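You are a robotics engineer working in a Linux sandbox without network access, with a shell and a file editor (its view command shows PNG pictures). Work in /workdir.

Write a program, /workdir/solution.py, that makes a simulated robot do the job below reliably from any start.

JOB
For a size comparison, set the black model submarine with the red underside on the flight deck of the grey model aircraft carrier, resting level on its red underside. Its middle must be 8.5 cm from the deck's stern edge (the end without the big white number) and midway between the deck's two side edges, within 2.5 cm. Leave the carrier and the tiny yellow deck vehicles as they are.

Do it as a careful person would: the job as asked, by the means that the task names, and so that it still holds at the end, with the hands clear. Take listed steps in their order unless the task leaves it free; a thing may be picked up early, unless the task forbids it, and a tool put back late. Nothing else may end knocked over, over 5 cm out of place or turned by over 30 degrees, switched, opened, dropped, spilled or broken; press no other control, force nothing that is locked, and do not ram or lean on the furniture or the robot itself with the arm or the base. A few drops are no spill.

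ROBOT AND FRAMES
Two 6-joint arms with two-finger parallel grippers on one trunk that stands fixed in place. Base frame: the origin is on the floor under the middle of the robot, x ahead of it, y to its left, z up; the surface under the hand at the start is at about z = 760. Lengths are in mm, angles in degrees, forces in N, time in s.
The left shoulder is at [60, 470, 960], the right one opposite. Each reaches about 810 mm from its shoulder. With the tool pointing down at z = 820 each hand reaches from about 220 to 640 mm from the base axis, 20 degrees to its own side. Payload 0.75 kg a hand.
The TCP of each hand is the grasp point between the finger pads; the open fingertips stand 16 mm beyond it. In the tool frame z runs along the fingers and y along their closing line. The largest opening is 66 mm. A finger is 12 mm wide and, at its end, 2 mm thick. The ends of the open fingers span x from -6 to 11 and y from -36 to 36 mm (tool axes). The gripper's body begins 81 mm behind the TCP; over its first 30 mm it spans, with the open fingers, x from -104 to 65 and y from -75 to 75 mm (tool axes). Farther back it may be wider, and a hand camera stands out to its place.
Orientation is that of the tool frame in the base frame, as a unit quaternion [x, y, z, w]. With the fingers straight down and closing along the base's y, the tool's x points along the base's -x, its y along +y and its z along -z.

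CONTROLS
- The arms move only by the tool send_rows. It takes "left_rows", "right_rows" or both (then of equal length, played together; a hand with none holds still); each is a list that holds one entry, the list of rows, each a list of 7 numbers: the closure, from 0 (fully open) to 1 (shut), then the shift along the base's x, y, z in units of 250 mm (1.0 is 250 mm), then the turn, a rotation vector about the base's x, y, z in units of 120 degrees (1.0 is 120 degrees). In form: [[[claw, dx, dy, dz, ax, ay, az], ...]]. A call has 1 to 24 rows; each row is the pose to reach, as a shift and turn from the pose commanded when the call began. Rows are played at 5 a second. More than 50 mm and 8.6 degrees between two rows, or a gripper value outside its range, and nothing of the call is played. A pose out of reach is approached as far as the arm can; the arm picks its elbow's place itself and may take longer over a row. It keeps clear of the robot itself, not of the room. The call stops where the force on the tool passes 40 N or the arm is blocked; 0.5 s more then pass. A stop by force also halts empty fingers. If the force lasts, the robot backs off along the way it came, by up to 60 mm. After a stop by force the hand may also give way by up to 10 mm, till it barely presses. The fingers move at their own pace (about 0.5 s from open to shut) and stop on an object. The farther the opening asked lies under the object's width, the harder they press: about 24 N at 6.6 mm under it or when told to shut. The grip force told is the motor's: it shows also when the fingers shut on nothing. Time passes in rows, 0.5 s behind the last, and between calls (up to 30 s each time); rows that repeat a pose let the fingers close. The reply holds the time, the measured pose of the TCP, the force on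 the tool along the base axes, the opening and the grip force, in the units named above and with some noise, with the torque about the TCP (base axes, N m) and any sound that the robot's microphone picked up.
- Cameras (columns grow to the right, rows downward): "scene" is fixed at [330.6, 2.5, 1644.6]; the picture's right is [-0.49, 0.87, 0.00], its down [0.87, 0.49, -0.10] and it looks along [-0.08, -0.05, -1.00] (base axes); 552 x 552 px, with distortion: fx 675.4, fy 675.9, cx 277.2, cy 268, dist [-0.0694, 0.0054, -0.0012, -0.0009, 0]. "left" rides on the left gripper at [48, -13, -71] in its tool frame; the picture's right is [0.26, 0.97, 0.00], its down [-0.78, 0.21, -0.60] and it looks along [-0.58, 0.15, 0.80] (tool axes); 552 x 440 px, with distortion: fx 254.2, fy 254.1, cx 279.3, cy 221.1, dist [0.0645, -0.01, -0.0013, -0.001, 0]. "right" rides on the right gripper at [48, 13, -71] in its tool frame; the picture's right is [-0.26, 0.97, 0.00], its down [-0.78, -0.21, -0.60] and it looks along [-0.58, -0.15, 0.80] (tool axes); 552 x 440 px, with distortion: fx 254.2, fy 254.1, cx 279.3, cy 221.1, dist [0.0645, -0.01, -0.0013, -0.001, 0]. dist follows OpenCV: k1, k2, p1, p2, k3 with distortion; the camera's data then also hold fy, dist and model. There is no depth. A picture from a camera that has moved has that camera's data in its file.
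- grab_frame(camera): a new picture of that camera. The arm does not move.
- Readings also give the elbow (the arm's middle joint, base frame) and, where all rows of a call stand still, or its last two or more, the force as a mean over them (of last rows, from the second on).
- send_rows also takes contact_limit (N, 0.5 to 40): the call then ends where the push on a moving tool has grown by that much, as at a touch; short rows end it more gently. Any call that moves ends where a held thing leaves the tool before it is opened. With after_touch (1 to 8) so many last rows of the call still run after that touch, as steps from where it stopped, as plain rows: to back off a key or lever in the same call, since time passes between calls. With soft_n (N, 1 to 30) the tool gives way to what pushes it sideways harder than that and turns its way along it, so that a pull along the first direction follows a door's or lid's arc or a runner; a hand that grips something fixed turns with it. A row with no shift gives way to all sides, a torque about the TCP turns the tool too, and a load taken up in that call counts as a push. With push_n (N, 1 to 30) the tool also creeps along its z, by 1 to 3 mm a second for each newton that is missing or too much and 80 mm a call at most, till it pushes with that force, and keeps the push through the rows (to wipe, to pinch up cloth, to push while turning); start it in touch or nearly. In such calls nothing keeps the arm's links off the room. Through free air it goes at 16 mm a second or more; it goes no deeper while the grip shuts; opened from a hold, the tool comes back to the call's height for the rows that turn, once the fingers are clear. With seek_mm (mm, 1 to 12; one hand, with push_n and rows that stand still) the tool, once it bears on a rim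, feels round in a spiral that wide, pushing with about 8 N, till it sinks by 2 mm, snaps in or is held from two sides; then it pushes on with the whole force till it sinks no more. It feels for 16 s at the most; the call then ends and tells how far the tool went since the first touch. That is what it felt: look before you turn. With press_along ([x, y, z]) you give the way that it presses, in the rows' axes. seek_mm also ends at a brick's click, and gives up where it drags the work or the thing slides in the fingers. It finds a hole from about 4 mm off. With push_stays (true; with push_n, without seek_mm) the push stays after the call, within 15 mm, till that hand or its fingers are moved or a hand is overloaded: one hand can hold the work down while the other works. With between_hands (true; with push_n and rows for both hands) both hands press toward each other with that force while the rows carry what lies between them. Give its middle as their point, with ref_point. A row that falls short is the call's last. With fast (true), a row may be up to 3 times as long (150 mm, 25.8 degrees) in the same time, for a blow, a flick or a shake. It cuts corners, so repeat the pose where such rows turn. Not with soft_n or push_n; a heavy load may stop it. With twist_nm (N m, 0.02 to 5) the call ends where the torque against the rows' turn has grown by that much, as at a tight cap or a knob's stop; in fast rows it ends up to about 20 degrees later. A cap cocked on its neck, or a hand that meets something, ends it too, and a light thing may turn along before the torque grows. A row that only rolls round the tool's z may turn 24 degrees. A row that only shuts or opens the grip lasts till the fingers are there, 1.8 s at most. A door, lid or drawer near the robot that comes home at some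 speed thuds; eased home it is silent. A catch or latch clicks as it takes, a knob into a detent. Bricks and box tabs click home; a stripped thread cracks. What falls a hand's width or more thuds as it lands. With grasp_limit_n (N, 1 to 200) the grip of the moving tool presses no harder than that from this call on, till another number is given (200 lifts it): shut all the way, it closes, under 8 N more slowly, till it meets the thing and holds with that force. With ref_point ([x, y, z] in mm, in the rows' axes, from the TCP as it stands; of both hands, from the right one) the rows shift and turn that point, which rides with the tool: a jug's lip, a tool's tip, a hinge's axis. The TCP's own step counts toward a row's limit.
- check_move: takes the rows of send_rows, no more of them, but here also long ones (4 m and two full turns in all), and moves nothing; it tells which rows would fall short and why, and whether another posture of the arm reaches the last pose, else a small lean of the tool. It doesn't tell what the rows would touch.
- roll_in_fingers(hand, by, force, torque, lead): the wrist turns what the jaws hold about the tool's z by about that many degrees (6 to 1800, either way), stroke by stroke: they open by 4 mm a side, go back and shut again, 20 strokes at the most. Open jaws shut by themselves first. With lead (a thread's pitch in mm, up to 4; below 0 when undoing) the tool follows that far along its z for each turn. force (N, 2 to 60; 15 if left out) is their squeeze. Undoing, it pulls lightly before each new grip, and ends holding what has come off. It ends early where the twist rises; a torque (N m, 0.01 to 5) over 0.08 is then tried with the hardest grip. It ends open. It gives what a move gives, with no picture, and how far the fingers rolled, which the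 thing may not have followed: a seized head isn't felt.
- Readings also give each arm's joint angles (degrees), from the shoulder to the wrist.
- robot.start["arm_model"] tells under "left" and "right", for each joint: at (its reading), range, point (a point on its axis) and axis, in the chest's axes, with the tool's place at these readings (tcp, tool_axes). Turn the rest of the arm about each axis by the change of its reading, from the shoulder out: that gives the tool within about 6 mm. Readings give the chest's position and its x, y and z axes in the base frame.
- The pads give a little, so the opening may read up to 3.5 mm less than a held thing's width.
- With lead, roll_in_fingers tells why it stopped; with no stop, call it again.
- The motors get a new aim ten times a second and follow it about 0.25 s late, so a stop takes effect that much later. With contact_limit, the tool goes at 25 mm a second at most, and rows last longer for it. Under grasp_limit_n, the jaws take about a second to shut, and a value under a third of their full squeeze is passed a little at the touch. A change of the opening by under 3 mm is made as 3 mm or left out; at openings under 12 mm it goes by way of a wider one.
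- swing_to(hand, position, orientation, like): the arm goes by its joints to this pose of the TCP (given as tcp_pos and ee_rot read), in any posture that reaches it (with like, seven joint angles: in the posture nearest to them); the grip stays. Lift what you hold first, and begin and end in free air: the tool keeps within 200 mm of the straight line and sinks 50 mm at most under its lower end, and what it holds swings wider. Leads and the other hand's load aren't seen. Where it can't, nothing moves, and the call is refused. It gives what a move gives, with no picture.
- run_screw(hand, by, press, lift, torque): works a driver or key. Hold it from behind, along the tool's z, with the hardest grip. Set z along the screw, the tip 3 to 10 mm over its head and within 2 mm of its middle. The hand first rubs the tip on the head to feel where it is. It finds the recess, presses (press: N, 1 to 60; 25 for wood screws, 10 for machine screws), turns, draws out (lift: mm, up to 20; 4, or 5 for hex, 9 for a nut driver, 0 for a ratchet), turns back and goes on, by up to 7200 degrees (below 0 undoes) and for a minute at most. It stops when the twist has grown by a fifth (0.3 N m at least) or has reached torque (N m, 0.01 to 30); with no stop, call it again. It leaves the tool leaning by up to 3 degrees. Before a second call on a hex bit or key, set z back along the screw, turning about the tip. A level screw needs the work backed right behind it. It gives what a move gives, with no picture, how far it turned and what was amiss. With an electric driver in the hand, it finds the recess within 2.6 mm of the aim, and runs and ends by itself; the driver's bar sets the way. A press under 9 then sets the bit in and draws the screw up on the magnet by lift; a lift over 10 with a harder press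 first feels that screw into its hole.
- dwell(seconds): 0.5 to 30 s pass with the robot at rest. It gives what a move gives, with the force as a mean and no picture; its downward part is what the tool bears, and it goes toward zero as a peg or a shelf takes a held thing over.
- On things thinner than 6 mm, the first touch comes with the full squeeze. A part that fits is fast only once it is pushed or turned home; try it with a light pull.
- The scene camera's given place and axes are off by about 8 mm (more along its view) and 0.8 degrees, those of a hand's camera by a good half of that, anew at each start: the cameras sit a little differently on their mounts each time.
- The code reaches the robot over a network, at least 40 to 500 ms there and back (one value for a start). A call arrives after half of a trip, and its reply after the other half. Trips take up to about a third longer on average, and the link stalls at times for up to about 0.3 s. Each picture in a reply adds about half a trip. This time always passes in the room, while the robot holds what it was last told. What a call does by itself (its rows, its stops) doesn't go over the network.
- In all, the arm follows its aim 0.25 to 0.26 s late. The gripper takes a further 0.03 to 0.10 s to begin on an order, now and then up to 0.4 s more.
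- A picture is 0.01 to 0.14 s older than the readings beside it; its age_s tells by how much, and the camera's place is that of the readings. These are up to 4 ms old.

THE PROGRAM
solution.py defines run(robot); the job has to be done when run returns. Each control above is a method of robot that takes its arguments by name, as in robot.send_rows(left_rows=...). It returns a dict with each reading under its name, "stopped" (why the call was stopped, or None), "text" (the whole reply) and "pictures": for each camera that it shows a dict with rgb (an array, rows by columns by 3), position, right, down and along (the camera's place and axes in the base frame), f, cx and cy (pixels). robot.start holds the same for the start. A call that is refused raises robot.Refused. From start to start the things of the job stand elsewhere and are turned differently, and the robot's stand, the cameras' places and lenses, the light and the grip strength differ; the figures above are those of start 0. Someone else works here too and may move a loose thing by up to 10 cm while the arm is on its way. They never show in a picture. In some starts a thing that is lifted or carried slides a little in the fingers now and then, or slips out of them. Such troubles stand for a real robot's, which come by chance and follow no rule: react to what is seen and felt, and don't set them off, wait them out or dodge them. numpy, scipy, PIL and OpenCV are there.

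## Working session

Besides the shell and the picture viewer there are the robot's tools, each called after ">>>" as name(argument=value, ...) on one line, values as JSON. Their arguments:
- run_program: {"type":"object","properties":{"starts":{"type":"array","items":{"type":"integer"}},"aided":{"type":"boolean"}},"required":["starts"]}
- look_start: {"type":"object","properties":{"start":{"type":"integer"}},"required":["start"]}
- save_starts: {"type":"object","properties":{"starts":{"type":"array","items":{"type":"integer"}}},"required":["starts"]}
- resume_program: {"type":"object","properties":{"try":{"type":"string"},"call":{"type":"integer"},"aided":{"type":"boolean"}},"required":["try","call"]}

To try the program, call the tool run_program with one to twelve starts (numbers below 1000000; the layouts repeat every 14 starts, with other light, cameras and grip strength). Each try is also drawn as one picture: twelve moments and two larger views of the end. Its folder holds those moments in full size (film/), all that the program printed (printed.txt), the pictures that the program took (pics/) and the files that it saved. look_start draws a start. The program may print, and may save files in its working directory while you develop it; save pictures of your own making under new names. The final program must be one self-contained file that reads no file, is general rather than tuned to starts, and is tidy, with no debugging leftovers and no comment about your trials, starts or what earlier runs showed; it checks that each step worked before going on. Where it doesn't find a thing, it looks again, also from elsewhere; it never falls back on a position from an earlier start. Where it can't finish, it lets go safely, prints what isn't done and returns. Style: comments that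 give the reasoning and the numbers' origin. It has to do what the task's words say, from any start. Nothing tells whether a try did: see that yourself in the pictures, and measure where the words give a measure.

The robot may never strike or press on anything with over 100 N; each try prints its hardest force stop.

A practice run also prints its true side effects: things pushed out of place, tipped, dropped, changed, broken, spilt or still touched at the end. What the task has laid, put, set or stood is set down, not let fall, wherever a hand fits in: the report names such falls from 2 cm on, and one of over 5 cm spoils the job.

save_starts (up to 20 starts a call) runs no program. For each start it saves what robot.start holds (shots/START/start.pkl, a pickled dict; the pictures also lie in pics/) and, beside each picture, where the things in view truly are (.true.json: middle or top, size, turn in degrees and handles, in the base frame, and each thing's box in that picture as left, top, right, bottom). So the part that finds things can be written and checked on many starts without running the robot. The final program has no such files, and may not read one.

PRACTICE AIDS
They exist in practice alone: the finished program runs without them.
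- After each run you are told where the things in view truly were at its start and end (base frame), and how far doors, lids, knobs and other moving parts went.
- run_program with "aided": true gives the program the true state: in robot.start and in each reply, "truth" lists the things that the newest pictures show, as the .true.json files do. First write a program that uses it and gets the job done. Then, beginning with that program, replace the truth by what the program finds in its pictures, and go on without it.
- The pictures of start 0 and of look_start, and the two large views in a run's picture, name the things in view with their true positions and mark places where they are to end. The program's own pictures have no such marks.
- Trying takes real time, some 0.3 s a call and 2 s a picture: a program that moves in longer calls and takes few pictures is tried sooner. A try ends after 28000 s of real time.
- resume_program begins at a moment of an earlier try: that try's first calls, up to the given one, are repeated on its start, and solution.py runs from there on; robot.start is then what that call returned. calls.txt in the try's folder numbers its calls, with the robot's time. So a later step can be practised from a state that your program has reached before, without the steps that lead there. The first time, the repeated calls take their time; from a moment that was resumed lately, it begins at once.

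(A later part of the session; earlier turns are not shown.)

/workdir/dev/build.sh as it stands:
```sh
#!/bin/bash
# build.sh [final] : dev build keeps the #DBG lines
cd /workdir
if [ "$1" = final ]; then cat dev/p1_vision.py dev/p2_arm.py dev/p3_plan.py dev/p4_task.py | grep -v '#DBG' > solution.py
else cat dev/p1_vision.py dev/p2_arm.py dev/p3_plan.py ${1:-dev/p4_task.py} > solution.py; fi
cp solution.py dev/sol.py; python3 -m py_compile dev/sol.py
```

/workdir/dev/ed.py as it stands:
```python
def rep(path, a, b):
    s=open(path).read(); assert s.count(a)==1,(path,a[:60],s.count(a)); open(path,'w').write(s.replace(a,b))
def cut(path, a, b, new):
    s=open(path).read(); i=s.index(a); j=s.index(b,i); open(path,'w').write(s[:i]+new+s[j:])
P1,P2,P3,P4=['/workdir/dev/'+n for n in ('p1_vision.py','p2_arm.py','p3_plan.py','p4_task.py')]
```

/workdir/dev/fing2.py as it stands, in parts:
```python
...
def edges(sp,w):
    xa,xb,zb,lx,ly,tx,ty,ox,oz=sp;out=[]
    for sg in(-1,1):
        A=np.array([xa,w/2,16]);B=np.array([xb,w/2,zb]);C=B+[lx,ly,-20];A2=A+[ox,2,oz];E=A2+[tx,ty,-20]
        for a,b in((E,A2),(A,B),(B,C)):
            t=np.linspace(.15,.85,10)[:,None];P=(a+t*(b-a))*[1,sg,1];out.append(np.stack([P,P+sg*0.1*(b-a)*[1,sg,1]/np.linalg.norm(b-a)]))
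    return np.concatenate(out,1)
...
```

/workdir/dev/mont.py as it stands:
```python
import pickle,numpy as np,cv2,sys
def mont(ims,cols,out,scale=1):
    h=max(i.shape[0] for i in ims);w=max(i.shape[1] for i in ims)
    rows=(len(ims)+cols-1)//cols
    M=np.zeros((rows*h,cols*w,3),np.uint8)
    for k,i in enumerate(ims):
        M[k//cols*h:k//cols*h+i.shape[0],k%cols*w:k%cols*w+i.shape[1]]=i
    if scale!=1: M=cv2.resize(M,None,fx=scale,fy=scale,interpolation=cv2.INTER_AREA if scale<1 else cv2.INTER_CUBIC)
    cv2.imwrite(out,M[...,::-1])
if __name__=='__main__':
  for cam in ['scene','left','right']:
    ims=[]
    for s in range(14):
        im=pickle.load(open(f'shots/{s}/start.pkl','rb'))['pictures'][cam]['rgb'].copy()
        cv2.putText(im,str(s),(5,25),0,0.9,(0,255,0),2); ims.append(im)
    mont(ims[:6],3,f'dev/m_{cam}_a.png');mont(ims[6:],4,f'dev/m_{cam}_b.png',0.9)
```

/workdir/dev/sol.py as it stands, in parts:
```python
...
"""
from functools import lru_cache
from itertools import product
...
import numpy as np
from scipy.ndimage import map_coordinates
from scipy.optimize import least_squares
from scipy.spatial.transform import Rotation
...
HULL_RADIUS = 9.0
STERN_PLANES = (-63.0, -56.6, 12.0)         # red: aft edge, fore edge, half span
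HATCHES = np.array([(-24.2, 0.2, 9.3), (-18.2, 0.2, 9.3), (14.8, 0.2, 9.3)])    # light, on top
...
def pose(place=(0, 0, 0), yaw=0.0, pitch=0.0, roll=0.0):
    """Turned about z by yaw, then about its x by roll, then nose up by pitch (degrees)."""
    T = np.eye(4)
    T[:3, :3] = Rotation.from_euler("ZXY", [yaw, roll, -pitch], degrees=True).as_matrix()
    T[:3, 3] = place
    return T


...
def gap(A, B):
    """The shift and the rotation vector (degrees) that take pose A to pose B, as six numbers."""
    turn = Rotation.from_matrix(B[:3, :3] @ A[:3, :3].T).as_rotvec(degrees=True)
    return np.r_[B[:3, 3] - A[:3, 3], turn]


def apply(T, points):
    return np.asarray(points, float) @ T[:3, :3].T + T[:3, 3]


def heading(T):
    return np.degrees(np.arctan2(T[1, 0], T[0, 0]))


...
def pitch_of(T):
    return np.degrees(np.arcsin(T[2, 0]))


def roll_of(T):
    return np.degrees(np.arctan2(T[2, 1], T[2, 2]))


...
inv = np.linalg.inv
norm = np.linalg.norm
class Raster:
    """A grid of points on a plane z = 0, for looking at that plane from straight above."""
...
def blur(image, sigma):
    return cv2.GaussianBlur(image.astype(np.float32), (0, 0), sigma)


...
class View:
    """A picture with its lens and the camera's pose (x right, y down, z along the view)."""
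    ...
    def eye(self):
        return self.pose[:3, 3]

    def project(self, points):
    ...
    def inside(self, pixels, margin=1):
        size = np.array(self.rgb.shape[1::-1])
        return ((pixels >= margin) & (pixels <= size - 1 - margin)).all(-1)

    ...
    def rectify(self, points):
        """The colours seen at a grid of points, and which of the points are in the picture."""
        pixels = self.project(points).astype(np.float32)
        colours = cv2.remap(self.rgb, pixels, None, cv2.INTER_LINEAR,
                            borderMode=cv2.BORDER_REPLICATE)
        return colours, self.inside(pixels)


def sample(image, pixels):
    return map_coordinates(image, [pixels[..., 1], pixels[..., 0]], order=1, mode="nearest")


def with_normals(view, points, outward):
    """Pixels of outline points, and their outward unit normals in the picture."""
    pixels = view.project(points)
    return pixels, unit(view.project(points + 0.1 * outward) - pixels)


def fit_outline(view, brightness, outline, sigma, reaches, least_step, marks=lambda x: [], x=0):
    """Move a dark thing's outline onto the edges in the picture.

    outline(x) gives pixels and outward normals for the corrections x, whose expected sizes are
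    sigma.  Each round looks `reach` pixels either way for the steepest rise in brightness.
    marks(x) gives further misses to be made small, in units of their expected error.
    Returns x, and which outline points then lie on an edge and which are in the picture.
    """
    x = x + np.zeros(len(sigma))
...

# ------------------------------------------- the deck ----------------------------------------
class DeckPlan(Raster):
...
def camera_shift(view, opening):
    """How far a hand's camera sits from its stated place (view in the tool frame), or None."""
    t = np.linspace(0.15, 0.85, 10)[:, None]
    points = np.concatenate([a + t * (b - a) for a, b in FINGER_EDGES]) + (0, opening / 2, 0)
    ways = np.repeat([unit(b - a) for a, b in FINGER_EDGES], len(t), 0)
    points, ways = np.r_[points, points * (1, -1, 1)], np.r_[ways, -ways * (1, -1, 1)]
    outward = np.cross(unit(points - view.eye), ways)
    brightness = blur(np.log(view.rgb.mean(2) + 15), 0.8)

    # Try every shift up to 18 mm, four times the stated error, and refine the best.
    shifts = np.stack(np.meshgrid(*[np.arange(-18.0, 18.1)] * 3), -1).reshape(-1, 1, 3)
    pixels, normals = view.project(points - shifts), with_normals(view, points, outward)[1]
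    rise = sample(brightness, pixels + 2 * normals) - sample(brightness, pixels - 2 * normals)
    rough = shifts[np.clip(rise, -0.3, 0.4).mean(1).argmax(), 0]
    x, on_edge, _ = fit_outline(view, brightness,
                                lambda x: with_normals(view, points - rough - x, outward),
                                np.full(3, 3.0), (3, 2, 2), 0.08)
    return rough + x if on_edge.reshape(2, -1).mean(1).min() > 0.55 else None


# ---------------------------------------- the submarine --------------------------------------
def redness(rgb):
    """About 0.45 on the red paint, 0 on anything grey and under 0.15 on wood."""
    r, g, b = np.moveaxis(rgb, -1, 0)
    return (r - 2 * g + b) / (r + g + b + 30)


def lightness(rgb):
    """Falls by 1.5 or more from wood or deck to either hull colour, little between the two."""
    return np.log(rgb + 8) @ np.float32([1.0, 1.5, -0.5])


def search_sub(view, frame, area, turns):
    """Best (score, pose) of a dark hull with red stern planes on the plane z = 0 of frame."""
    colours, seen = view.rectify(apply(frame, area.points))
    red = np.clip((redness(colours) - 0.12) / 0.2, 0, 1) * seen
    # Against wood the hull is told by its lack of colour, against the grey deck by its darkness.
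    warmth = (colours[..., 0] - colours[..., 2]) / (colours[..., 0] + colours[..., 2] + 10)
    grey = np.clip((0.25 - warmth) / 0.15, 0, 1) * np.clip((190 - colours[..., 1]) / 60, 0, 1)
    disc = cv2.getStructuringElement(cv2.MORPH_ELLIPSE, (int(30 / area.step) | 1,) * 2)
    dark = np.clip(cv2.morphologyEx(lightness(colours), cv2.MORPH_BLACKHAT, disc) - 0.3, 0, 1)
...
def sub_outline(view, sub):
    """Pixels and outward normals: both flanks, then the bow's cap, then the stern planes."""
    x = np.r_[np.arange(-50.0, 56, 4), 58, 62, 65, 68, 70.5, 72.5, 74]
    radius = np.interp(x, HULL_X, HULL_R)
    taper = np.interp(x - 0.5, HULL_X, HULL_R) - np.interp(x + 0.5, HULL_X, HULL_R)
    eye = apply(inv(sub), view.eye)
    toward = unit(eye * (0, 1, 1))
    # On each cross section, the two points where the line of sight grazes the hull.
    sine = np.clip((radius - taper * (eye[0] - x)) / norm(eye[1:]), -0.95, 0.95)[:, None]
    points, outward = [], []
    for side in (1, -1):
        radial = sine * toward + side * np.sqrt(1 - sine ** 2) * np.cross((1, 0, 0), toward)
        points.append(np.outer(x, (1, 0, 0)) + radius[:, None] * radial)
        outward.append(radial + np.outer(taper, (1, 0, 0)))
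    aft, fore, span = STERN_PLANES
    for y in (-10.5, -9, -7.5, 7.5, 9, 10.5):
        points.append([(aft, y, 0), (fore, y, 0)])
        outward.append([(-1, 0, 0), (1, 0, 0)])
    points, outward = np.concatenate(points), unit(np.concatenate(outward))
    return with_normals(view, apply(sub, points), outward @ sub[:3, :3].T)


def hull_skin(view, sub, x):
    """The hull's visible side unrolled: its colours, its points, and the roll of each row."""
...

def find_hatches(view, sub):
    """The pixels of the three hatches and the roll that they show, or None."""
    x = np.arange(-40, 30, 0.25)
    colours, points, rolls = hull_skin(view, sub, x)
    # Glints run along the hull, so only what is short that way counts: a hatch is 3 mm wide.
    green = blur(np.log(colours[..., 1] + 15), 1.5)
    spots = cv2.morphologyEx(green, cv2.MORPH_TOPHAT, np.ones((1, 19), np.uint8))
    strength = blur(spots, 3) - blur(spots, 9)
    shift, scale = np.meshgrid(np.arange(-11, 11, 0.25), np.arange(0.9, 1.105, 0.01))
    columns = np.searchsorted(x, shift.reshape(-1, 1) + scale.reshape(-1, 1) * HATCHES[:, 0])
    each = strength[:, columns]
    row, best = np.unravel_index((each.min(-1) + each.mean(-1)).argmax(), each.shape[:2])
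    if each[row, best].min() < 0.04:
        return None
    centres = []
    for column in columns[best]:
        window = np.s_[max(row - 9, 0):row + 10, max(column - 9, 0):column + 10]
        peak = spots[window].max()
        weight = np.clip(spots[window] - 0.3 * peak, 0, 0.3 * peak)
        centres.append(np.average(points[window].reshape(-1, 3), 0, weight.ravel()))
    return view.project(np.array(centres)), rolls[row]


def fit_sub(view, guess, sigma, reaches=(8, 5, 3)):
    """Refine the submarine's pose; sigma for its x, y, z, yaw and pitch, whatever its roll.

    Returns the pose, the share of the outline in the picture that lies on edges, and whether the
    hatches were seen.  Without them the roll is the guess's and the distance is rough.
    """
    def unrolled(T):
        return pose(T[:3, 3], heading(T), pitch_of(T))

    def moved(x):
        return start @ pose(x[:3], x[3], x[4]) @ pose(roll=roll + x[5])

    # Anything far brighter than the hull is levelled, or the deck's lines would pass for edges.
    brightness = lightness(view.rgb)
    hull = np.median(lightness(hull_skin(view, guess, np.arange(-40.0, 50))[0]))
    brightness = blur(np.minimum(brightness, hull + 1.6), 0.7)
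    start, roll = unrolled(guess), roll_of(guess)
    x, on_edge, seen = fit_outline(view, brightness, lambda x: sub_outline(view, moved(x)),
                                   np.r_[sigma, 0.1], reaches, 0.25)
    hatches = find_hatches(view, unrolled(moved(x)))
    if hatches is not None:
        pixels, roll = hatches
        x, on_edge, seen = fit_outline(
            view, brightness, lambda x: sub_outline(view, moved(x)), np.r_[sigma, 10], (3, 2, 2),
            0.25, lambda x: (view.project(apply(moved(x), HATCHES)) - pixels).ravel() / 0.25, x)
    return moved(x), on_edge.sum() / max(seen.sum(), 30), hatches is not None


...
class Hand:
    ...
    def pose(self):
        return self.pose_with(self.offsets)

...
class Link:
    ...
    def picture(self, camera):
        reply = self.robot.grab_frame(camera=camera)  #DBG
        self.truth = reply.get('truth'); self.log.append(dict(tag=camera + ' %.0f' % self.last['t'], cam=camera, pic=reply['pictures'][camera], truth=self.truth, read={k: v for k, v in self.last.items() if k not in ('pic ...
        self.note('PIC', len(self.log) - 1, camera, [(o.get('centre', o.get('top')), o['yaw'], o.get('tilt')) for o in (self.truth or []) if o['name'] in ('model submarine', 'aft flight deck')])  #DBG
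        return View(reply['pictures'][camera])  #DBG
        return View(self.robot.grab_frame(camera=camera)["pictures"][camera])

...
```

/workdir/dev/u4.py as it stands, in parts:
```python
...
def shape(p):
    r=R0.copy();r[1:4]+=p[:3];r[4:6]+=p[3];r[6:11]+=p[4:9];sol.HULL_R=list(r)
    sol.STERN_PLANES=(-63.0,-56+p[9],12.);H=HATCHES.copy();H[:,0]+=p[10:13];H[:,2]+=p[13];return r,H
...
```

View /workdir/dev/t.png

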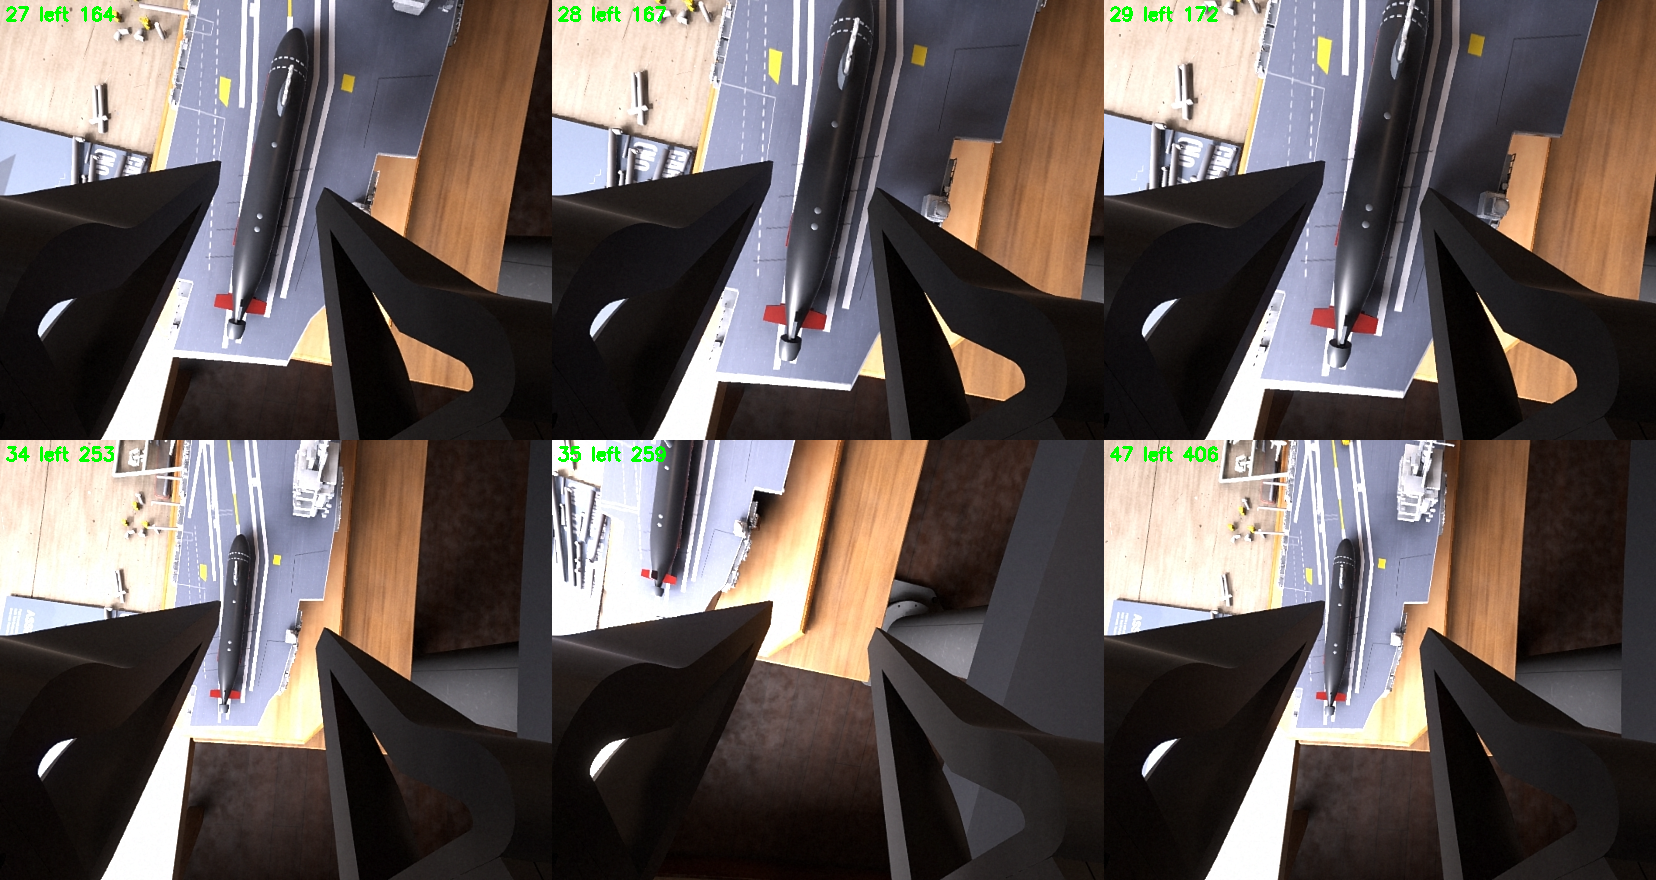

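```bash
cd /workdir; cp dev/sol.py dev/sol_old.py; grep -h PLAN runs/01[034]*/notes.txt | awk '{for(i=1;i<=NF;i++) if($i=="PLAN") print $(i+1),$(i+3),$(i+5)}' | sort | uniq -c
cat > dev/w1.py <<'EOF'
# collect hand pictures with a guess of the submarine; old fit as first reference
import sys,pickle,glob;sys.path.insert(0,'/workdir/dev')
from sol_old import *
out=[]
for r in sorted(glob.glob('/workdir/runs/01[034]_*')):
    L=pickle.load(open(r+'/log.pkl','rb'))
    for i,e in enumerate(L):
        if e['cam']=='scene' or 'job' not in e: continue
        j=e['job'];v=View(e['pic']);v.pose=e['pose']
        g=e['tool']@j['held'] if j['held'] is not None else j['sub']
        if g is None: continue
        sub,q,m=fit_sub(v,g,(5,5,4,3,1.6))
        t=[o for o in e['truth'] if o['name']=='model submarine']
        out.append(dict(name=r.split('/')[-1][1:]+':%d'%i,pic=e['pic'],pose=e['pose'],guess=g,old=(sub,q,m),held=j['held'] is not None,truth=t[0] if t else None,deck=j['deck']))
pickle.dump(out,open('/workdir/dev/set.pkl','wb'))
print(len(out),sum(o['old'][2] and o['old'][1]>0.65 for o in out))
R=Raster(-80,-45,-18,18,0.1);acc=[]
for o in out:
    sub,q,m=o['old'];v=View(o['pic']);v.pose=o['pose']
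    if m and q>0.9 and norm(v.eye-sub[:3,3])<130:
        c,seen=v.rectify(apply(sub,R.points))
        if seen.all(): acc.append(np.clip(redness(c)/0.4,0,1))
print(len(acc));a=np.mean(acc,0)
for x in np.arange(-64,-54,1.0):
    col=a[:,int((x+80)/0.1)];y=R.y[:,0][col>0.5*a.max()];print('x',x,(y.min().round(1),y.max().round(1)) if len(y) else None)
for y in (-11,-10,-9,-8,-7,-6,-5,5,6,7,8,9,10,11):
    row=a[int((y+18)/0.1)];x=R.x[0][row>0.5*a.max()];print('y',y,(x.min().round(1),x.max().round(1)) if len(x) else None)
EOF
time python3 dev/w1.py
```

```text
      2 left 0 20
      1 left 0 25
     24 left 0 30
     14 left 0 35
     15 left 0 40
      2 left 180 10
346 285
36
x -64.0 None
x -63.0 (np.float64(-11.4), np.float64(9.8))
x -62.0 (np.float64(-12.0), np.float64(11.8))
x -61.0 (np.float64(-12.0), np.float64(11.8))
x -60.0 (np.float64(-12.0), np.float64(11.8))
x -59.0 (np.float64(-12.0), np.float64(11.8))
x -58.0 (np.float64(-11.8), np.float64(11.7))
x -57.0 (np.float64(-9.4), np.float64(9.4))
x -56.0 (np.float64(5.5), np.float64(6.3))
x -55.0 None
y -11 (np.float64(-63.0), np.float64(-57.3))
y -10 (np.float64(-63.1), np.float64(-57.1))
y -9 (np.float64(-63.1), np.float64(-57.0))
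y -8 (np.float64(-63.2), np.float64(-56.8))
y -7 (np.float64(-63.2), np.float64(-56.7))
y -6 (np.float64(-63.2), np.float64(-56.3))
y -5 (np.float64(-63.3), np.float64(-56.6))
y 5 (np.float64(-63.3), np.float64(-56.5))
y 6 (np.float64(-63.2), np.float64(-55.8))
y 7 (np.float64(-63.1), np.float64(-56.4))
y 8 (np.float64(-63.1), np.float64(-56.8))
y 9 (np.float64(-63.0), np.float64(-57.0))
y 10 (np.float64(-62.9), np.float64(-57.1))
y 11 (np.float64(-62.9), np.float64(-57.3))
real	0m52.515s
user	0m51.808s
sys	0m0.880s
```

```bash
cd /workdir/dev; cp p1_vision.py p1_vision_v1.py; cat > e6.py <<'EOF'
from ed import *
rep(P1,"from scipy.ndimage import map_coordinates\n","")
rep(P1,"STERN_PLANES = (-63.0, -56.6, 12.0) ","STERN_PLANES = (-63.1, -57.0, 11.9) ")
cut(P1,"def sample(image, pixels):","def with_normals",'''def sample(image, pixels):
    return cv2.remap(image, pixels.astype(np.float32), None, cv2.INTER_LINEAR,
                     borderMode=cv2.BORDER_REPLICATE)


''')
rep(P1,'''        pixels = self.project(points).astype(np.float32)
        colours = cv2.remap(self.rgb, pixels, None, cv2.INTER_LINEAR,
                            borderMode=cv2.BORDER_REPLICATE)
        return colours, self.inside(pixels)
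''','''        pixels = self.project(points)
        return sample(self.rgb, pixels), self.inside(pixels)
''')
cut(P1,"def fit_outline(","# ------------------------------------------- the deck",'''def search_outline(brightness, outline, sigma, weights):
    """The corrections, out of many tried, that lay a dark thing's outline on rising brightness.

    outline(x) gives pixels and outward normals for the corrections x, whose expected sizes are
    sigma.  brightness(pixels) takes a row of pixels for each outline point.
    """
    draws, best = np.random.default_rng(0).normal(size=(20000, len(sigma))), 0 * sigma
    for spread, count, width in ((1.3, 20000, 2.0), (0.4, 4000, 1.5), (0.1, 1000, 1.0)):
        pixels, normals = outline(best * sigma)
        motion = np.stack([outline(best * sigma + step)[0] - pixels for step in np.diag(sigma)], 1)
        line = pixels[:, None] + spread * draws[:count] @ motion
        rise = (brightness(line + width * normals[:, None])
                - brightness(line - width * normals[:, None]))
        tries = best + spread * draws[:count]
        scores = np.average(np.clip(rise, -0.4, 0.8), 0, weights) - 0.004 * (tries ** 2).sum(1)
        best = tries[scores.argmax()]
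    return best * sigma


def fit_outline(view, brightness, outline, sigma, x, least_step, marks=lambda x: []):
    """Refine the corrections x by moving each outline point onto the steepest rise near it.

    marks(x) gives further misses to be made small, in units of their expected error.
    Returns x, and which outline points then lie on an edge and which are in the picture.
    """
    for reach in (3, 2, 2):         # pixels
        pixels, normals = outline(x)
        offsets = np.arange(-reach, reach + 0.1, 0.25)
        line = pixels[:, None] + offsets[:, None] * normals[:, None]
        rise = brightness(line + normals[:, None]) - brightness(line - normals[:, None])
        best = (rise * (1 - 0.4 * (offsets / reach) ** 2)).argmax(1)
        edge = line[np.arange(len(line)), best]
        seen = view.inside(pixels, 3)
        found = seen & (rise[np.arange(len(line)), best] > least_step)

        def misses(x):
            return ((outline(x)[0] - edge) * normals).sum(1)

        def residuals(x):
            # A Cauchy loss on the edges alone: strays count little, the prior stays quadratic.
            miss = misses(x)[found] / (0.25 * reach)
            return np.r_[np.sign(miss) * np.sqrt(np.log1p(miss ** 2)), marks(x), x / sigma]

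        x = least_squares(residuals, x, x_scale=sigma, max_nfev=12).x
    return x, found & (abs(misses(x)) < 1.2), seen


''')
cut(P1,"    brightness = blur(np.log(view.rgb.mean(2) + 15), 0.8)","# ---------------------------------------- the submarine",'''    brightness = partial(sample, blur(2 * np.log(view.rgb.mean(2) + 15), 0.8))

    def outline(x):
        return with_normals(view, points - x, outward)

    sigma = np.full(3, 6.0)         # a little over the stated error
    x = search_outline(brightness, outline, sigma, None)
    x, on_edge, _ = fit_outline(view, brightness, outline, sigma, x, 0.16)
    return x if on_edge.reshape(2, -1).mean(1).min() > 0.55 else None


''')
rep(P1,"from functools import lru_cache","from functools import lru_cache, partial")
rep(P1,'''    for y in (-10.5, -9, -7.5, 7.5, 9, 10.5):
        points.append([(aft, y, 0), (fore, y, 0)])
        outward.append([(-1, 0, 0), (1, 0, 0)])
''','''    for side, k in product((1, -1), (-1.5, 0, 1.5)):
        points.append([(aft, side * (9 + k), 0), (fore, side * (9 + k), 0),
                       ((aft + fore) / 2 + k, side * span, 0)])
        outward.append([(-1, 0, 0), (1, 0, 0), (0, side, 0)])
''')
rep(P1,'"""Pixels and outward normals: both flanks, then the bow\'s cap, then the stern planes."""','"""Pixels and outward normals: 34 along each flank up to the bow, 9 round each stern plane."""')
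cut(P1,"def fit_sub(","    return moved(x), on_edge",'''def fit_sub(view, guess, sigma):
    """Refine the submarine's pose; sigma for its x, y, z, yaw and pitch, whatever its roll.

    Returns the pose, the share of the outline in the picture that lies on edges, and whether the
    hatches were seen.  Without them the roll is the guess's and the distance is rough.
    """
    def unrolled(T):
        return pose(T[:3, 3], heading(T), pitch_of(T))

    def moved(x):
        return start @ pose(x[:3], x[3], x[4]) @ pose(roll=roll + x[5])

    def outline(x):
        return sub_outline(view, moved(x))

    def brightness(pixels):
        return np.r_[sample(unlike, pixels[:68]), sample(unred, pixels[68:])]

    # In shadow, wood and deck are as dark as the hull, but keep their yellow or blue tint.
    # Whatever is far unlike the hull is levelled, or the deck's lines would pass for edges.
    skin = hull_skin(view, guess, np.arange(-40.0, 50))[0]
    unlike = (lightness(view.rgb) - np.percentile(lightness(skin), 35)
              + TINT * abs(blur(yellowness(view.rgb), 0.7) - np.clip(np.median(yellowness(skin)), -0.1, 0.1)))
    unlike, unred = blur(np.minimum(unlike, CAP), 0.7), blur(-4 * redness(view.rgb), 0.7)
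    start, roll = unrolled(guess), roll_of(guess)
    x = search_outline(brightness, outline, np.r_[sigma, 0.1], np.repeat([1, 2], [68, 18]))
    x, on_edge, seen = fit_outline(view, brightness, outline, np.r_[sigma, 0.1], x, 0.25)
    hatches = find_hatches(view, unrolled(moved(x)))
    if hatches is not None:
        pixels, roll = hatches
        x, on_edge, seen = fit_outline(
            view, brightness, outline, np.r_[sigma, 10], x, 0.25,
            lambda x: (view.project(apply(moved(x), HATCHES)) - pixels).ravel() / 0.25)
''')
rep(P1,'''def search_sub(''','''TINT, CAP = 3.0, 2.0


def yellowness(rgb):
    """About 0.5 on wood, -0.2 on the deck and 0 on either hull colour, in light or shade."""
    return np.log((rgb[..., 1] + 8) / (rgb[..., 2] + 8))


def search_sub(''')
EOF
python3 e6.py; ./build.sh; cat > w2.py <<'EOF'
import sys,pickle,time;sys.path.insert(0,'/workdir/dev')
import sol
from sol import *
from multiprocessing import Pool
cv2.setNumThreads(1)
S=pickle.load(open('/workdir/dev/set.pkl','rb'))
for a in sys.argv[1:]: exec('sol.'+a)
def f(o):
    v=View(o['pic']);v.pose=o['pose']
    return fit_sub(v,o['guess'],(5,5,4,3,1.6) if not o['held'] else (4,2,3,2,3))
t=time.time()
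with Pool(2) as p: R=p.map(f,S)
print('time',(time.time()-t)*2/len(S))
pickle.dump(R,open('/workdir/dev/res.pkl','wb'))
np.set_printoptions(suppress=True,precision=2,linewidth=200)
good=[k for k,o in enumerate(S) if o['old'][2] and o['old'][1]>0.65]
d=np.array([gap(inv(S[k]['old'][0])@S[k]['old'][0],inv(S[k]['old'][0])@R[k][0]) for k in good])
print('vs old: median',np.median(d,0),'90%',np.percentile(abs(d),90,0))
print('quality old',np.percentile([S[k]['old'][1] for k in good],[1,5,25,50]),'new',np.percentile([R[k][1] for k in good],[1,5,25,50]))
for name,X in (('old',[o['old'] for o in S]),('new',R)):
    for on in ('table','deck','held'):
        e=[abs(np.degrees(np.arccos(X[k][0][2,2]))-S[k]['truth']['tilt']) for k in range(len(S)) if S[k]['truth'] and X[k][2] and X[k][1]>0.6 and ('held' if S[k]['held'] else 'deck' if X[k][0][2,3]>830 else 'table')==on]
        print(name,on,len(e),np.percentile(e,[50,90,100]))
for k,o in enumerate(S):
    if not(R[k][2] and R[k][1]>0.68) and (o['old'][1]>0.4 or R[k][1]>0.4): print(k,o['name'],o['held'],'old %.2f'%o['old'][1],o['old'][2],'new %.2f'%R[k][1],R[k][2],gap(o['guess'],R[k][0]).round(1))
EOF
OMP_NUM_THREADS=1 python3 w2.py
```

```text
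time 0.32345892514796615
vs old: median [-0.02 -0.01 -0.27  0.08  0.15 -0.03] 90% [0.11 0.22 0.93 0.96 0.57 0.19]
quality old [0.67 0.7  0.82 0.87] new [0.63 0.72 0.88 0.94]
old table 132 [0.55 1.81 4.45]
old deck 26 [1.42 2.85 5.04]
old held 150 [0.71 1.69 3.29]
new table 136 [0.85 1.78 7.18]
new deck 32 [1.33 2.13 2.78]
new held 161 [0.58 1.56 2.84]
0 10_start0:1 False old 0.69 True new 0.66 True [-3.7 -9.5  0.6  0.1  3.  -2.6]
10 10_start0:11 True old 0.73 True new 0.68 True [ 1.  -0.3 -0.   0.4 14.2 -0.3]
31 10_start0:32 True old 0.69 True new 0.66 True [ 0.2  0.  -0.2 -0.1 -2.8  0.1]
32 10_start0:33 True old 0.56 True new 0.51 True [ 0.3 -0.1  0.2 -1.2 -2.9  0.5]
47 10_start3:9 True old 0.81 True new 0.63 True [ 1.  -3.   1.3  0.6 16.2 -0.2]
64 10_start3:26 True old 0.80 True new 0.62 True [ 0.2  0.1 -0.4  1.1 -2.4 -0.3]
87 10_start7:17 True old 0.86 True new 0.63 True [ 0.2  0.  -0.4  0.3 -2.6 -0.1]
91 10_start7:21 True old 0.65 True new 0.64 True [-0.1 -0.   0.3 -0.2 -0.5 -0.1]
94 13_start0:1 False old 0.54 False new 0.49 False [-2.6 -8.9  1.7 -0.6 -0.  -2.3]
104 13_start0:12 True old 0.69 True new 0.56 True [ 0.6  0.   0.3  1.3 -3.5 -0.6]
139 13_start3:15 True old 0.75 True new 0.62 True [ 0.2  0.   0.2  0.8 -1.5 -0.2]
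161 13_start7:18 True old 0.72 True new 0.63 True [ 0.3  0.  -0.2  0.7 -2.2 -0.3]
183 14_start21:1 False old 0.51 False new 0.63 False [-6.1 11.5 -0.9  0.9 -0.   0.2]
190 14_start21:8 True old 0.83 False new 0.85 False [-0.1 -1.2 -0.3 -0.1 -0.   0.2]
191 14_start21:10 True old 0.85 False new 0.88 False [-0.2 -1.2 -0.2 -0.1 -0.   0.2]
215 14_start23:1 False old 0.61 False new 0.57 False [  2.5 -12.3  -0.7  -0.7  -0.   -1.1]
225 14_start23:12 True old 0.86 True new 0.65 True [-0.1  0.1 -0.2  0.9  1.1  0.1]
247 14_start25:1 False old 0.14 False new 0.63 False [-14.8  -6.6  17.6   0.    0.   -1.5]
295 14_start26:12 True old 0.73 True new 0.67 True [ 0.   0.1  0.   1.3 -0.5  0.2]
301 14_start27:1 False old 0.50 False new 0.49 False [-3.5 -4.2  7.8 -0.5 -0.   0.8]
314 14_start27:14 True old 0.64 True new 0.67 True [-0.1 -0.8  1.9 -1.4 10.1  0.1]
315 14_start27:16 True old 0.55 True new 0.63 True [ 0.4  0.1  0.2  0.4 -1.8  0. ]
316 14_start27:17 True old 0.57 True new 0.67 True [ 0.4  0.1  0.1  0.3 -2.2  0.2]
317 14_start27:18 True old 0.59 True new 0.65 True [ 0.4  0.1  0.1  0.2 -2.3  0.3]
339 14_start27:56 True old 0.55 True new 0.61 True [-0.1 -0.6  0.8 -0.7  0.3 -0.5]
```

```bash
cd /workdir/dev; cat > w3.py <<'EOF'
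import sys,pickle;sys.path.insert(0,'/workdir/dev')
import sol
from sol import *
from mont import mont
S=pickle.load(open('/workdir/dev/set.pkl','rb'));R=pickle.load(open('/workdir/dev/res.pkl','rb'));ims=[]
for k in map(int,sys.argv[1:]):
    o=S[k];v=View(o['pic']);v.pose=o['pose'];g=R[k][0]
    c=v.project(apply(g,(0,0,0))).astype(int);c[1]=min(max(c[1],185),255)
    im=(255*(v.rgb/255)**0.6).astype(np.uint8)
    skin = hull_skin(v, g, np.arange(-40.0, 50))[0]
    br = (lightness(v.rgb) - np.percentile(lightness(skin), 35)+ sol.TINT * abs(blur(yellowness(v.rgb), 0.7) - np.clip(np.median(yellowness(skin)), -0.1, 0.1)))
    br=np.repeat((np.clip((br+1)/(1+sol.CAP),0,1)*255).astype(np.uint8)[...,None],3,2)
    for kk,a in enumerate((im,br)):
        a=cv2.resize(a,None,fx=2.5,fy=2.5,interpolation=cv2.INTER_CUBIC)
        if kk:
          for T,col in ((o['old'][0],(0,255,0)),(g,(255,0,255))):
            for p in np.r_[sub_outline(v,T)[0],v.project(apply(T,HATCHES))]: cv2.circle(a,(int(p[0]*2.5+1.25),int(p[1]*2.5+1.25)),1,col,-1)
        a=cv2.copyMakeBorder(a,500,500,500,500,0);cx,cy=int(c[0]*2.5),int(c[1]*2.5)
        ims.append(np.ascontiguousarray(a[cy+30:cy+970,cx+370:cx+630]))
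mont(ims,len(ims),'/workdir/dev/t.png')
EOF
python3 w3.py 87 104 316
```

```text
(no output)
```

View /workdir/dev/t.png

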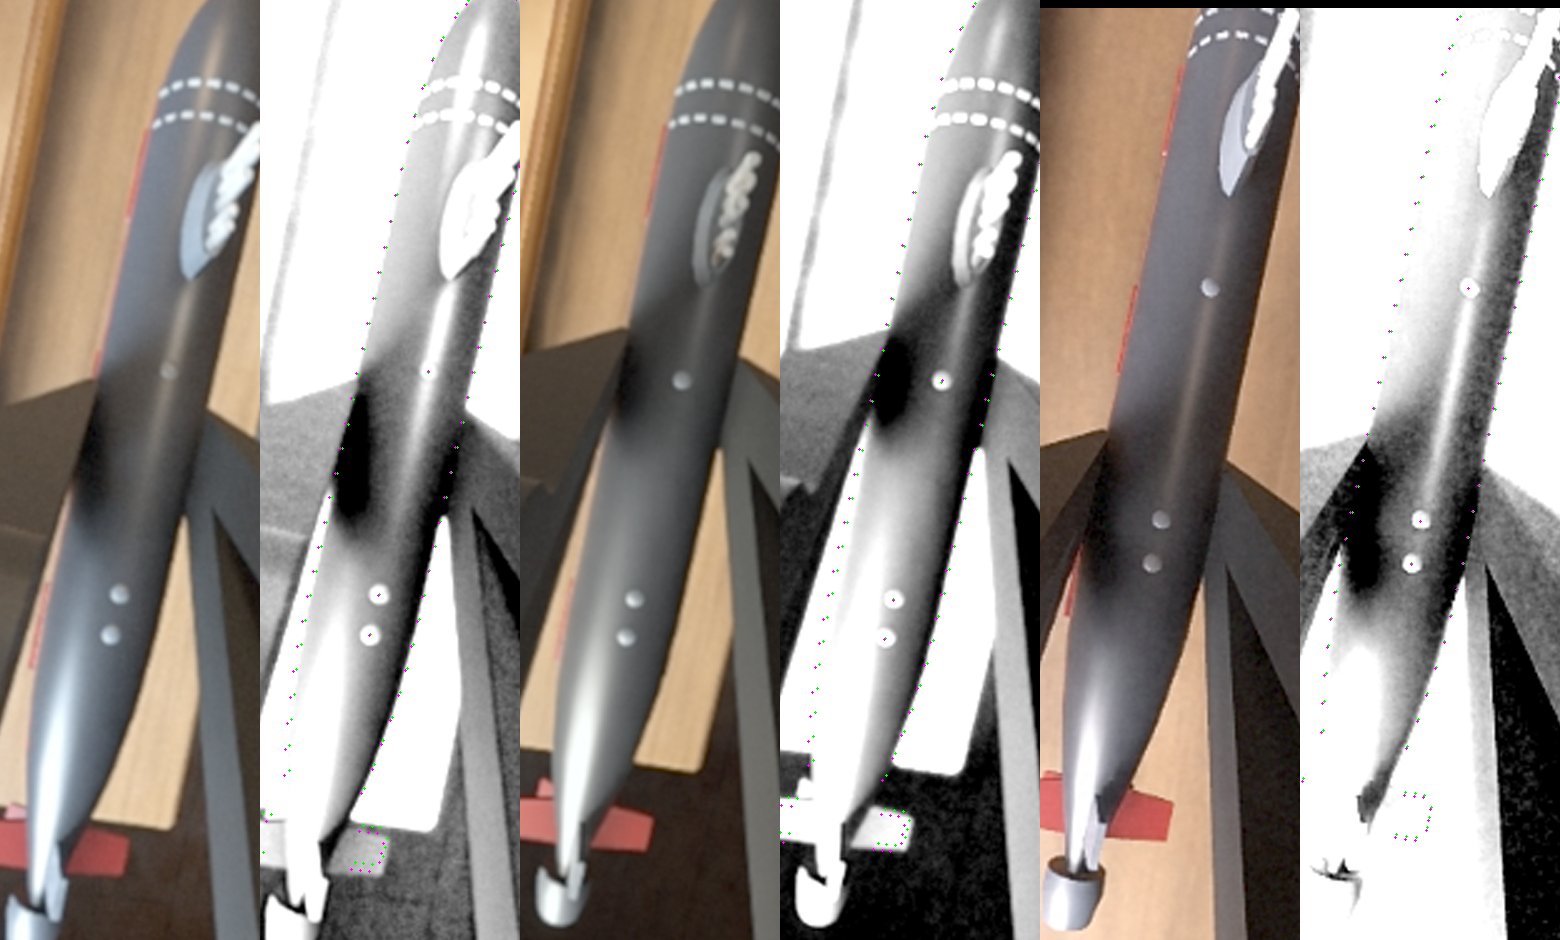

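```bash
cd /workdir/dev; cat > e7.py <<'EOF'
from ed import *
rep(P1,'''        line = pixels[:, None] + offsets[:, None] * normals[:, None]
        rise = brightness(line + normals[:, None]) - brightness(line - normals[:, None])
''','''        line = pixels[:, None] + offsets[:, None] * normals[:, None]
        inner, outer = brightness(line - normals[:, None]), brightness(line + normals[:, None])
        # All that is far brighter than the inside is levelled, or a line on the deck just
        # beside the edge would pass for it.
        ceiling = inner.min(1, keepdims=True) + CAP
        rise = np.minimum(outer, ceiling) - np.minimum(inner, ceiling)
''')
cut(P1,"    # Whatever is far unlike the hull is levelled","    start, roll = unrolled",'''    tint = abs(blur(yellowness(view.rgb), 0.7) - np.clip(np.median(yellowness(hull_skin(view, guess, np.arange(-40.0, 50))[0])), -0.1, 0.1))
    unlike, unred = blur(lightness(view.rgb) + TINT * tint, 0.7), blur(-4 * redness(view.rgb), 0.7)
''')
EOF
python3 e7.py; ./build.sh; export OMP_NUM_THREADS=1; python3 w2.py; for p in "CAP=1.4" "CAP=3" "TINT=1.5" "TINT=5"; do echo $p; python3 w2.py $p | grep -v "old\|time" ;  python3 - <<'EOF'
import pickle,numpy as np
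R=pickle.load(open('res.pkl','rb'));print(np.percentile([r[1] for r in R if r[2]],[1,5,25,50]),sum(r[2] for r in R))
EOF
done
```

```text
time 0.31531880632301285
vs old: median [ 0.    0.06 -0.1   0.45 -0.01 -0.01] 90% [0.09 0.24 0.75 1.24 0.43 0.15]
quality old [0.67 0.7  0.82 0.87] new [0.77 0.8  0.92 0.96]
old table 132 [0.55 1.81 4.45]
old deck 26 [1.42 2.85 5.04]
old held 150 [0.71 1.69 3.29]
new table 136 [0.81 1.87 7.25]
new deck 32 [1.57 2.19 2.57]
new held 163 [0.52 1.36 2.34]
0 10_start0:1 False old 0.69 True new 0.67 True [-3.7 -9.4  0.6  0.2  2.5 -2.6]
94 13_start0:1 False old 0.54 False new 0.51 False [-2.2 -8.7  2.5 -0.8 -0.  -1.9]
183 14_start21:1 False old 0.51 False new 0.63 False [-6.3 11.6 -1.1  1.1 -0.   0.1]
190 14_start21:8 True old 0.83 False new 0.86 False [-0.1 -1.   0.1 -0.8 -0.   0.3]
191 14_start21:10 True old 0.85 False new 0.86 False [-0.  -1.2 -0.1 -0.4  0.   0.3]
215 14_start23:1 False old 0.61 False new 0.60 False [  2.6 -12.5  -0.3  -0.6  -0.   -1. ]
247 14_start25:1 False old 0.14 False new 0.63 False [-14.8  -6.6  17.6   0.    0.   -1.5]
301 14_start27:1 False old 0.50 False new 0.50 False [-3.7 -4.2  7.2 -0.5 -0.   0.8]
CAP=1.4
new table 137 [1.02 2.16 8.24]
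new deck 32 [1.28 1.89 2.36]
new held 162 [0.54 1.43 1.97]
[0.65476744 0.76154485 0.89534884 0.94520548] 332
CAP=3
new table 136 [0.81 1.87 6.98]
new deck 32 [1.6  2.33 2.58]
new held 163 [0.58 1.29 2.14]
[0.77959541 0.81606765 0.92257742 0.96202532] 331
TINT=1.5
new table 135 [0.63 1.65 4.37]
new deck 32 [1.52 2.24 2.46]
new held 163 [0.53 1.34 1.79]
[0.76331634 0.80644356 0.90697674 0.95348837] 331
TINT=5
new table 137 [0.99 2.09 8.68]
new deck 32 [1.54 2.18 2.59]
new held 162 [0.54 1.38 2.9 ]
[0.67598986 0.79220779 0.90697674 0.95348837] 332
```

```bash
cd /workdir/dev; sed -i 's/^TINT, CAP = .*/TINT, CAP = 2.0, 2.0/' p1_vision.py; ./build.sh; export OMP_NUM_THREADS=1; python3 w2.py | head -9; python3 - <<'EOF'
import pickle,numpy as np
from sol import *
R=pickle.load(open('res.pkl','rb'));S=pickle.load(open('set.pkl','rb'))
for k,o in enumerate(S):
    if o['truth'] and R[k][2] and R[k][1]>0.6:
        e=np.degrees(np.arccos(R[k][0][2,2]))-o['truth']['tilt']
        if abs(e)>2.3: print(k,o['name'],round(R[k][1],2),round(roll_of(R[k][0]),1),round(pitch_of(R[k][0]),1),o['truth']['tilt'],round(norm(o['pose'][:3,3]-R[k][0][:3,3])))
EOF
python3 w3.py 190 191
```

```text
time 0.3698197403395107
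vs old: median [ 0.01  0.05 -0.07  0.41 -0.04 -0.01] 90% [0.08 0.22 0.6  1.15 0.4  0.14]
quality old [0.67 0.7  0.82 0.87] new [0.78 0.8  0.92 0.97]
old table 132 [0.55 1.81 4.45]
old deck 26 [1.42 2.85 5.04]
old held 150 [0.71 1.69 3.29]
new table 136 [0.69 1.78 4.76]
new deck 32 [1.56 2.21 2.53]
new held 163 [0.54 1.35 2.22]
0 10_start0:1 0.69 -3.0 -0.3 0 332
71 10_start7:1 0.94 3.6 -2.8 0 365
145 13_start7:1 0.97 2.9 -2.6 0 366
231 14_start24:1 0.93 3.2 -1.5 0 362
258 14_start25:26 0.97 -16.4 0.2 13 343
285 14_start26:1 0.62 -4.2 -2.3 0 371
303 14_start27:3 0.99 2.5 0.5 0 209
324 14_start27:26 0.97 4.4 1.0 2 152
```

View /workdir/dev/t.png

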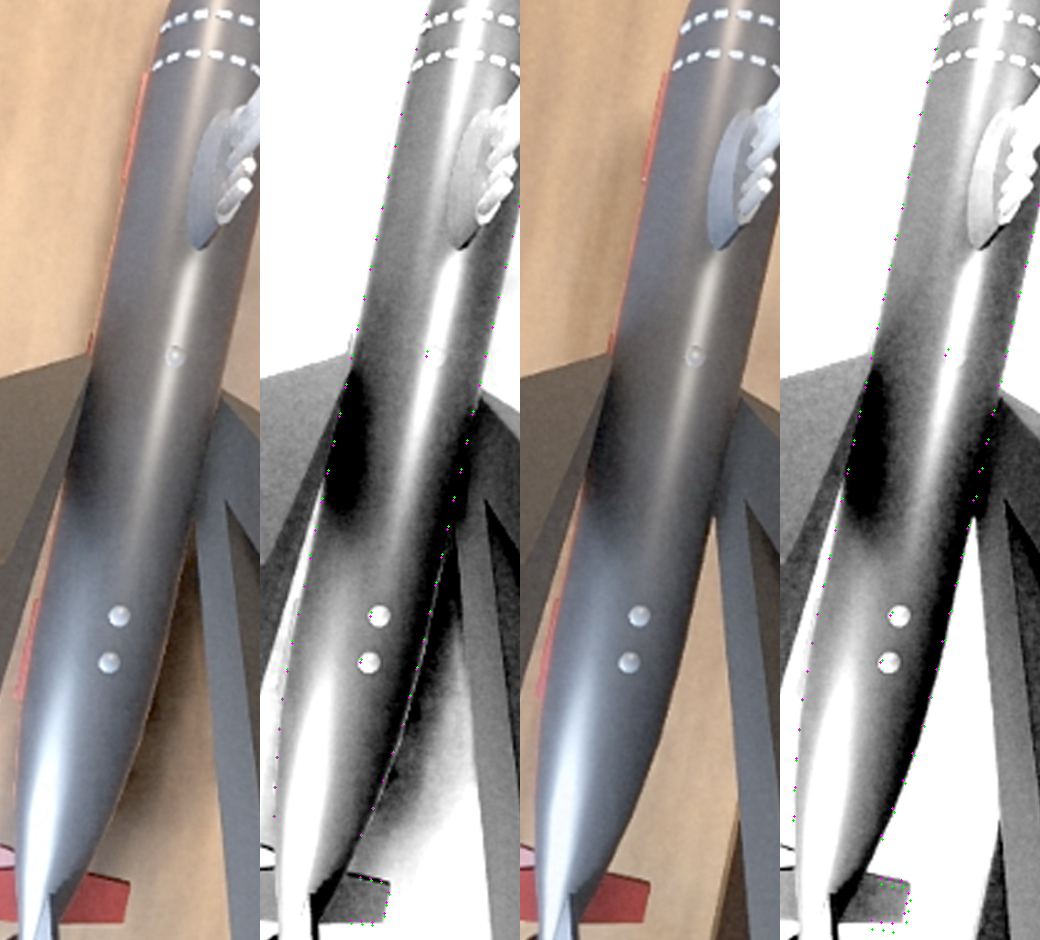

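```bash
cd /workdir/dev; cat > e8.py <<'EOF'
from ed import *
cut(P1,"def find_hatches(","def fit_sub(",'''def find_hatches(view, sub):
    """The hatches that show, their pixels and the roll that they tell; or None.

    Two of the three will do, as one may lie in a glint or behind a finger.
    """
    x = np.arange(-36, 26, 0.25)
    colours, points, rolls = hull_skin(view, sub, x)
    # Glints run along the hull, so only what is short that way counts: a hatch is 3 mm wide.
    green = blur(np.log(colours[..., 1] + 15), 1.5)
    spots = cv2.morphologyEx(green, cv2.MORPH_TOPHAT, np.ones((1, 19), np.uint8))
    strength = blur(spots, 3) - blur(spots, 9)
    shift, scale = np.meshgrid(np.arange(-4, 4.1, 0.25), np.arange(0.95, 1.055, 0.01))
    columns = np.searchsorted(x, shift.reshape(-1, 1) + scale.reshape(-1, 1) * HATCHES[:, 0])
    each = strength[:, columns]
    row, best = np.unravel_index((np.median(each, -1) + each.mean(-1)).argmax(), each.shape[:2])
    shown = each[row, best] > 0.04
    if shown.sum() < 2 or each[row, best].sum() < 0.15:
        return None
    centres = []
    for column in columns[best][shown]:
        window = np.s_[max(row - 9, 0):row + 10, max(column - 9, 0):column + 10]
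        peak = spots[window].max()
        weight = np.clip(spots[window] - 0.3 * peak, 0, 0.3 * peak)
        centres.append(np.average(points[window].reshape(-1, 3), 0, weight.ravel()))
    return HATCHES[shown], view.project(np.array(centres)), rolls[row]


''')
rep(P1,"        pixels, roll = hatches\n","        places, pixels, roll = hatches\n")
rep(P1,"apply(moved(x), HATCHES)) - pixels","apply(moved(x), places)) - pixels")
cut(P1,"    tint = abs(blur","    start, roll = unrolled",'''    cast = np.median(yellowness(hull_skin(view, guess, np.arange(-40.0, 50))[0]))
    tint = abs(blur(yellowness(view.rgb), 0.7) - np.clip(cast, -0.1, 0.1))
    unlike, unred = blur(lightness(view.rgb) + 2 * tint, 0.7), blur(-4 * redness(view.rgb), 0.7)
''')
rep(P1,"TINT, CAP = 2.0, 2.0\n\n\n","")
rep(P1,"keepdims=True) + CAP","keepdims=True) + 2")
EOF
python3 e8.py; ./build.sh; sed -i 's/sol.TINT/2/; s/sol.CAP/2/' w3.py; export OMP_NUM_THREADS=1; python3 w2.py; cat > w4.py <<'EOF'
import sys,pickle,time;sys.path.insert(0,'/workdir/dev')
import sol,sol_old
from sol import *
from multiprocessing import Pool
cv2.setNumThreads(1)
S=pickle.load(open('/workdir/dev/set.pkl','rb'));R=pickle.load(open('/workdir/dev/res.pkl','rb'))
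def f(k):
    o=S[k];v=View(o['pic']);v.pose=o['pose'];ref=R[k][0];rng=np.random.default_rng(k)
    if not(R[k][2] and R[k][1]>0.75): return None
    if o['held']: d=rng.uniform(-1,1,5)*(10,0.6,6,0.8,18);sig=(6,0.4,4,0.5,9)
    else: d=rng.uniform(-1,1,5)*(9,9,6,5,2);sig=(5,5,4,3,1.6)
    g=pose(ref[:3,3],heading(ref),pitch_of(ref))@pose(d[:3],d[3],d[4]);out=[]
    for m in (sol,sol_old):
        s,q,mk=m.fit_sub(v,g,sig);e=gap(np.eye(4),inv(ref)@s);out.append((q,mk,abs(e*(1,1,.5,.4,.7,1)).max()<1.3,e))
    return k,o['held'],d,out
with Pool(2) as p: X=[x for x in p.map(f,range(len(S))) if x]
np.set_printoptions(suppress=True,precision=1,linewidth=200)
for held in (False,True):
  for j,n in enumerate(('new','old')):
    Y=[x[3][j] for x in X if x[1]==held];acc=[y for y in Y if y[1] and y[0]>0.65]
    print(held,n,len(Y),'accepted',len(acc),'of them wrong',sum(not y[2] for y in acc))
for k,h,d,(a,b) in X:
    if not(a[1] and a[0]>0.65 and a[2]): print(k,S[k]['name'],h,d,round(a[0],2),a[1],a[3])
EOF
python3 w4.py
```

```text
time 0.40123296610881826
vs old: median [ 0.01  0.05 -0.07  0.41 -0.03 -0.01] 90% [0.08 0.22 0.62 1.14 0.41 0.14]
quality old [0.67 0.7  0.82 0.87] new [0.76 0.79 0.92 0.97]
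old table 132 [0.55 1.81 4.45]
old deck 26 [1.42 2.85 5.04]
old held 150 [0.71 1.69 3.29]
new table 137 [0.68 1.8  4.76]
new deck 32 [1.59 2.21 2.53]
new held 164 [0.55 1.31 8.21]
0 10_start0:1 False old 0.69 True new 0.67 True [-3.4 -9.4  1.   0.2  2.6 -2.6]
94 13_start0:1 False old 0.54 False new 0.51 False [-2.1 -8.8  2.5 -0.8 -0.  -2. ]
183 14_start21:1 False old 0.51 False new 0.65 False [-6.3 11.5 -1.2  1.1 -0.   0.2]
215 14_start23:1 False old 0.61 False new 0.60 True [  3.  -11.5   0.3  -2.   -1.   -0.3]
243 14_start24:15 True old 0.72 True new 0.81 False [-0.1 -6.8  1.3  6.6 -0.1 -0.5]
247 14_start25:1 False old 0.14 False new 0.63 False [-12.6  -7.1  20.   -0.1  -0.   -2.6]
285 14_start26:1 False old 0.46 True new 0.62 True [-5.  18.2 -2.6  2.3  4.2 -5.5]
301 14_start27:1 False old 0.50 False new 0.49 False [-3.5 -4.3  7.7 -0.4 -0.   0.8]
False new 166 accepted 166 of them wrong 3
False old 166 accepted 102 of them wrong 2
True new 162 accepted 162 of them wrong 1
True old 162 accepted 141 of them wrong 5
71 10_start7:1 False [-4.4  0.5  3.1  1.3 -1.2] 1.0 True [ 1.7 -2.3 -2.9 -1.2 -0.6  0.3]
145 13_start7:1 False [ 1.8 -4.2  4.4 -2.9  1.5] 0.98 True [ 1.4 -1.9 -2.4 -0.7 -0.4  0.1]
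336 14_start27:53 False [ 8.  -3.1  5.6 -4.5 -0.3] 0.76 True [ 0.2 -0.1  6.6 -3.7 -4.9 -0.4]
344 14_start27:63 True [ 4.  -0.1  5.7 -0.2 15.4] 0.67 True [ 0.2  0.1 11.  -5.5 -8.4 -0.5]
```

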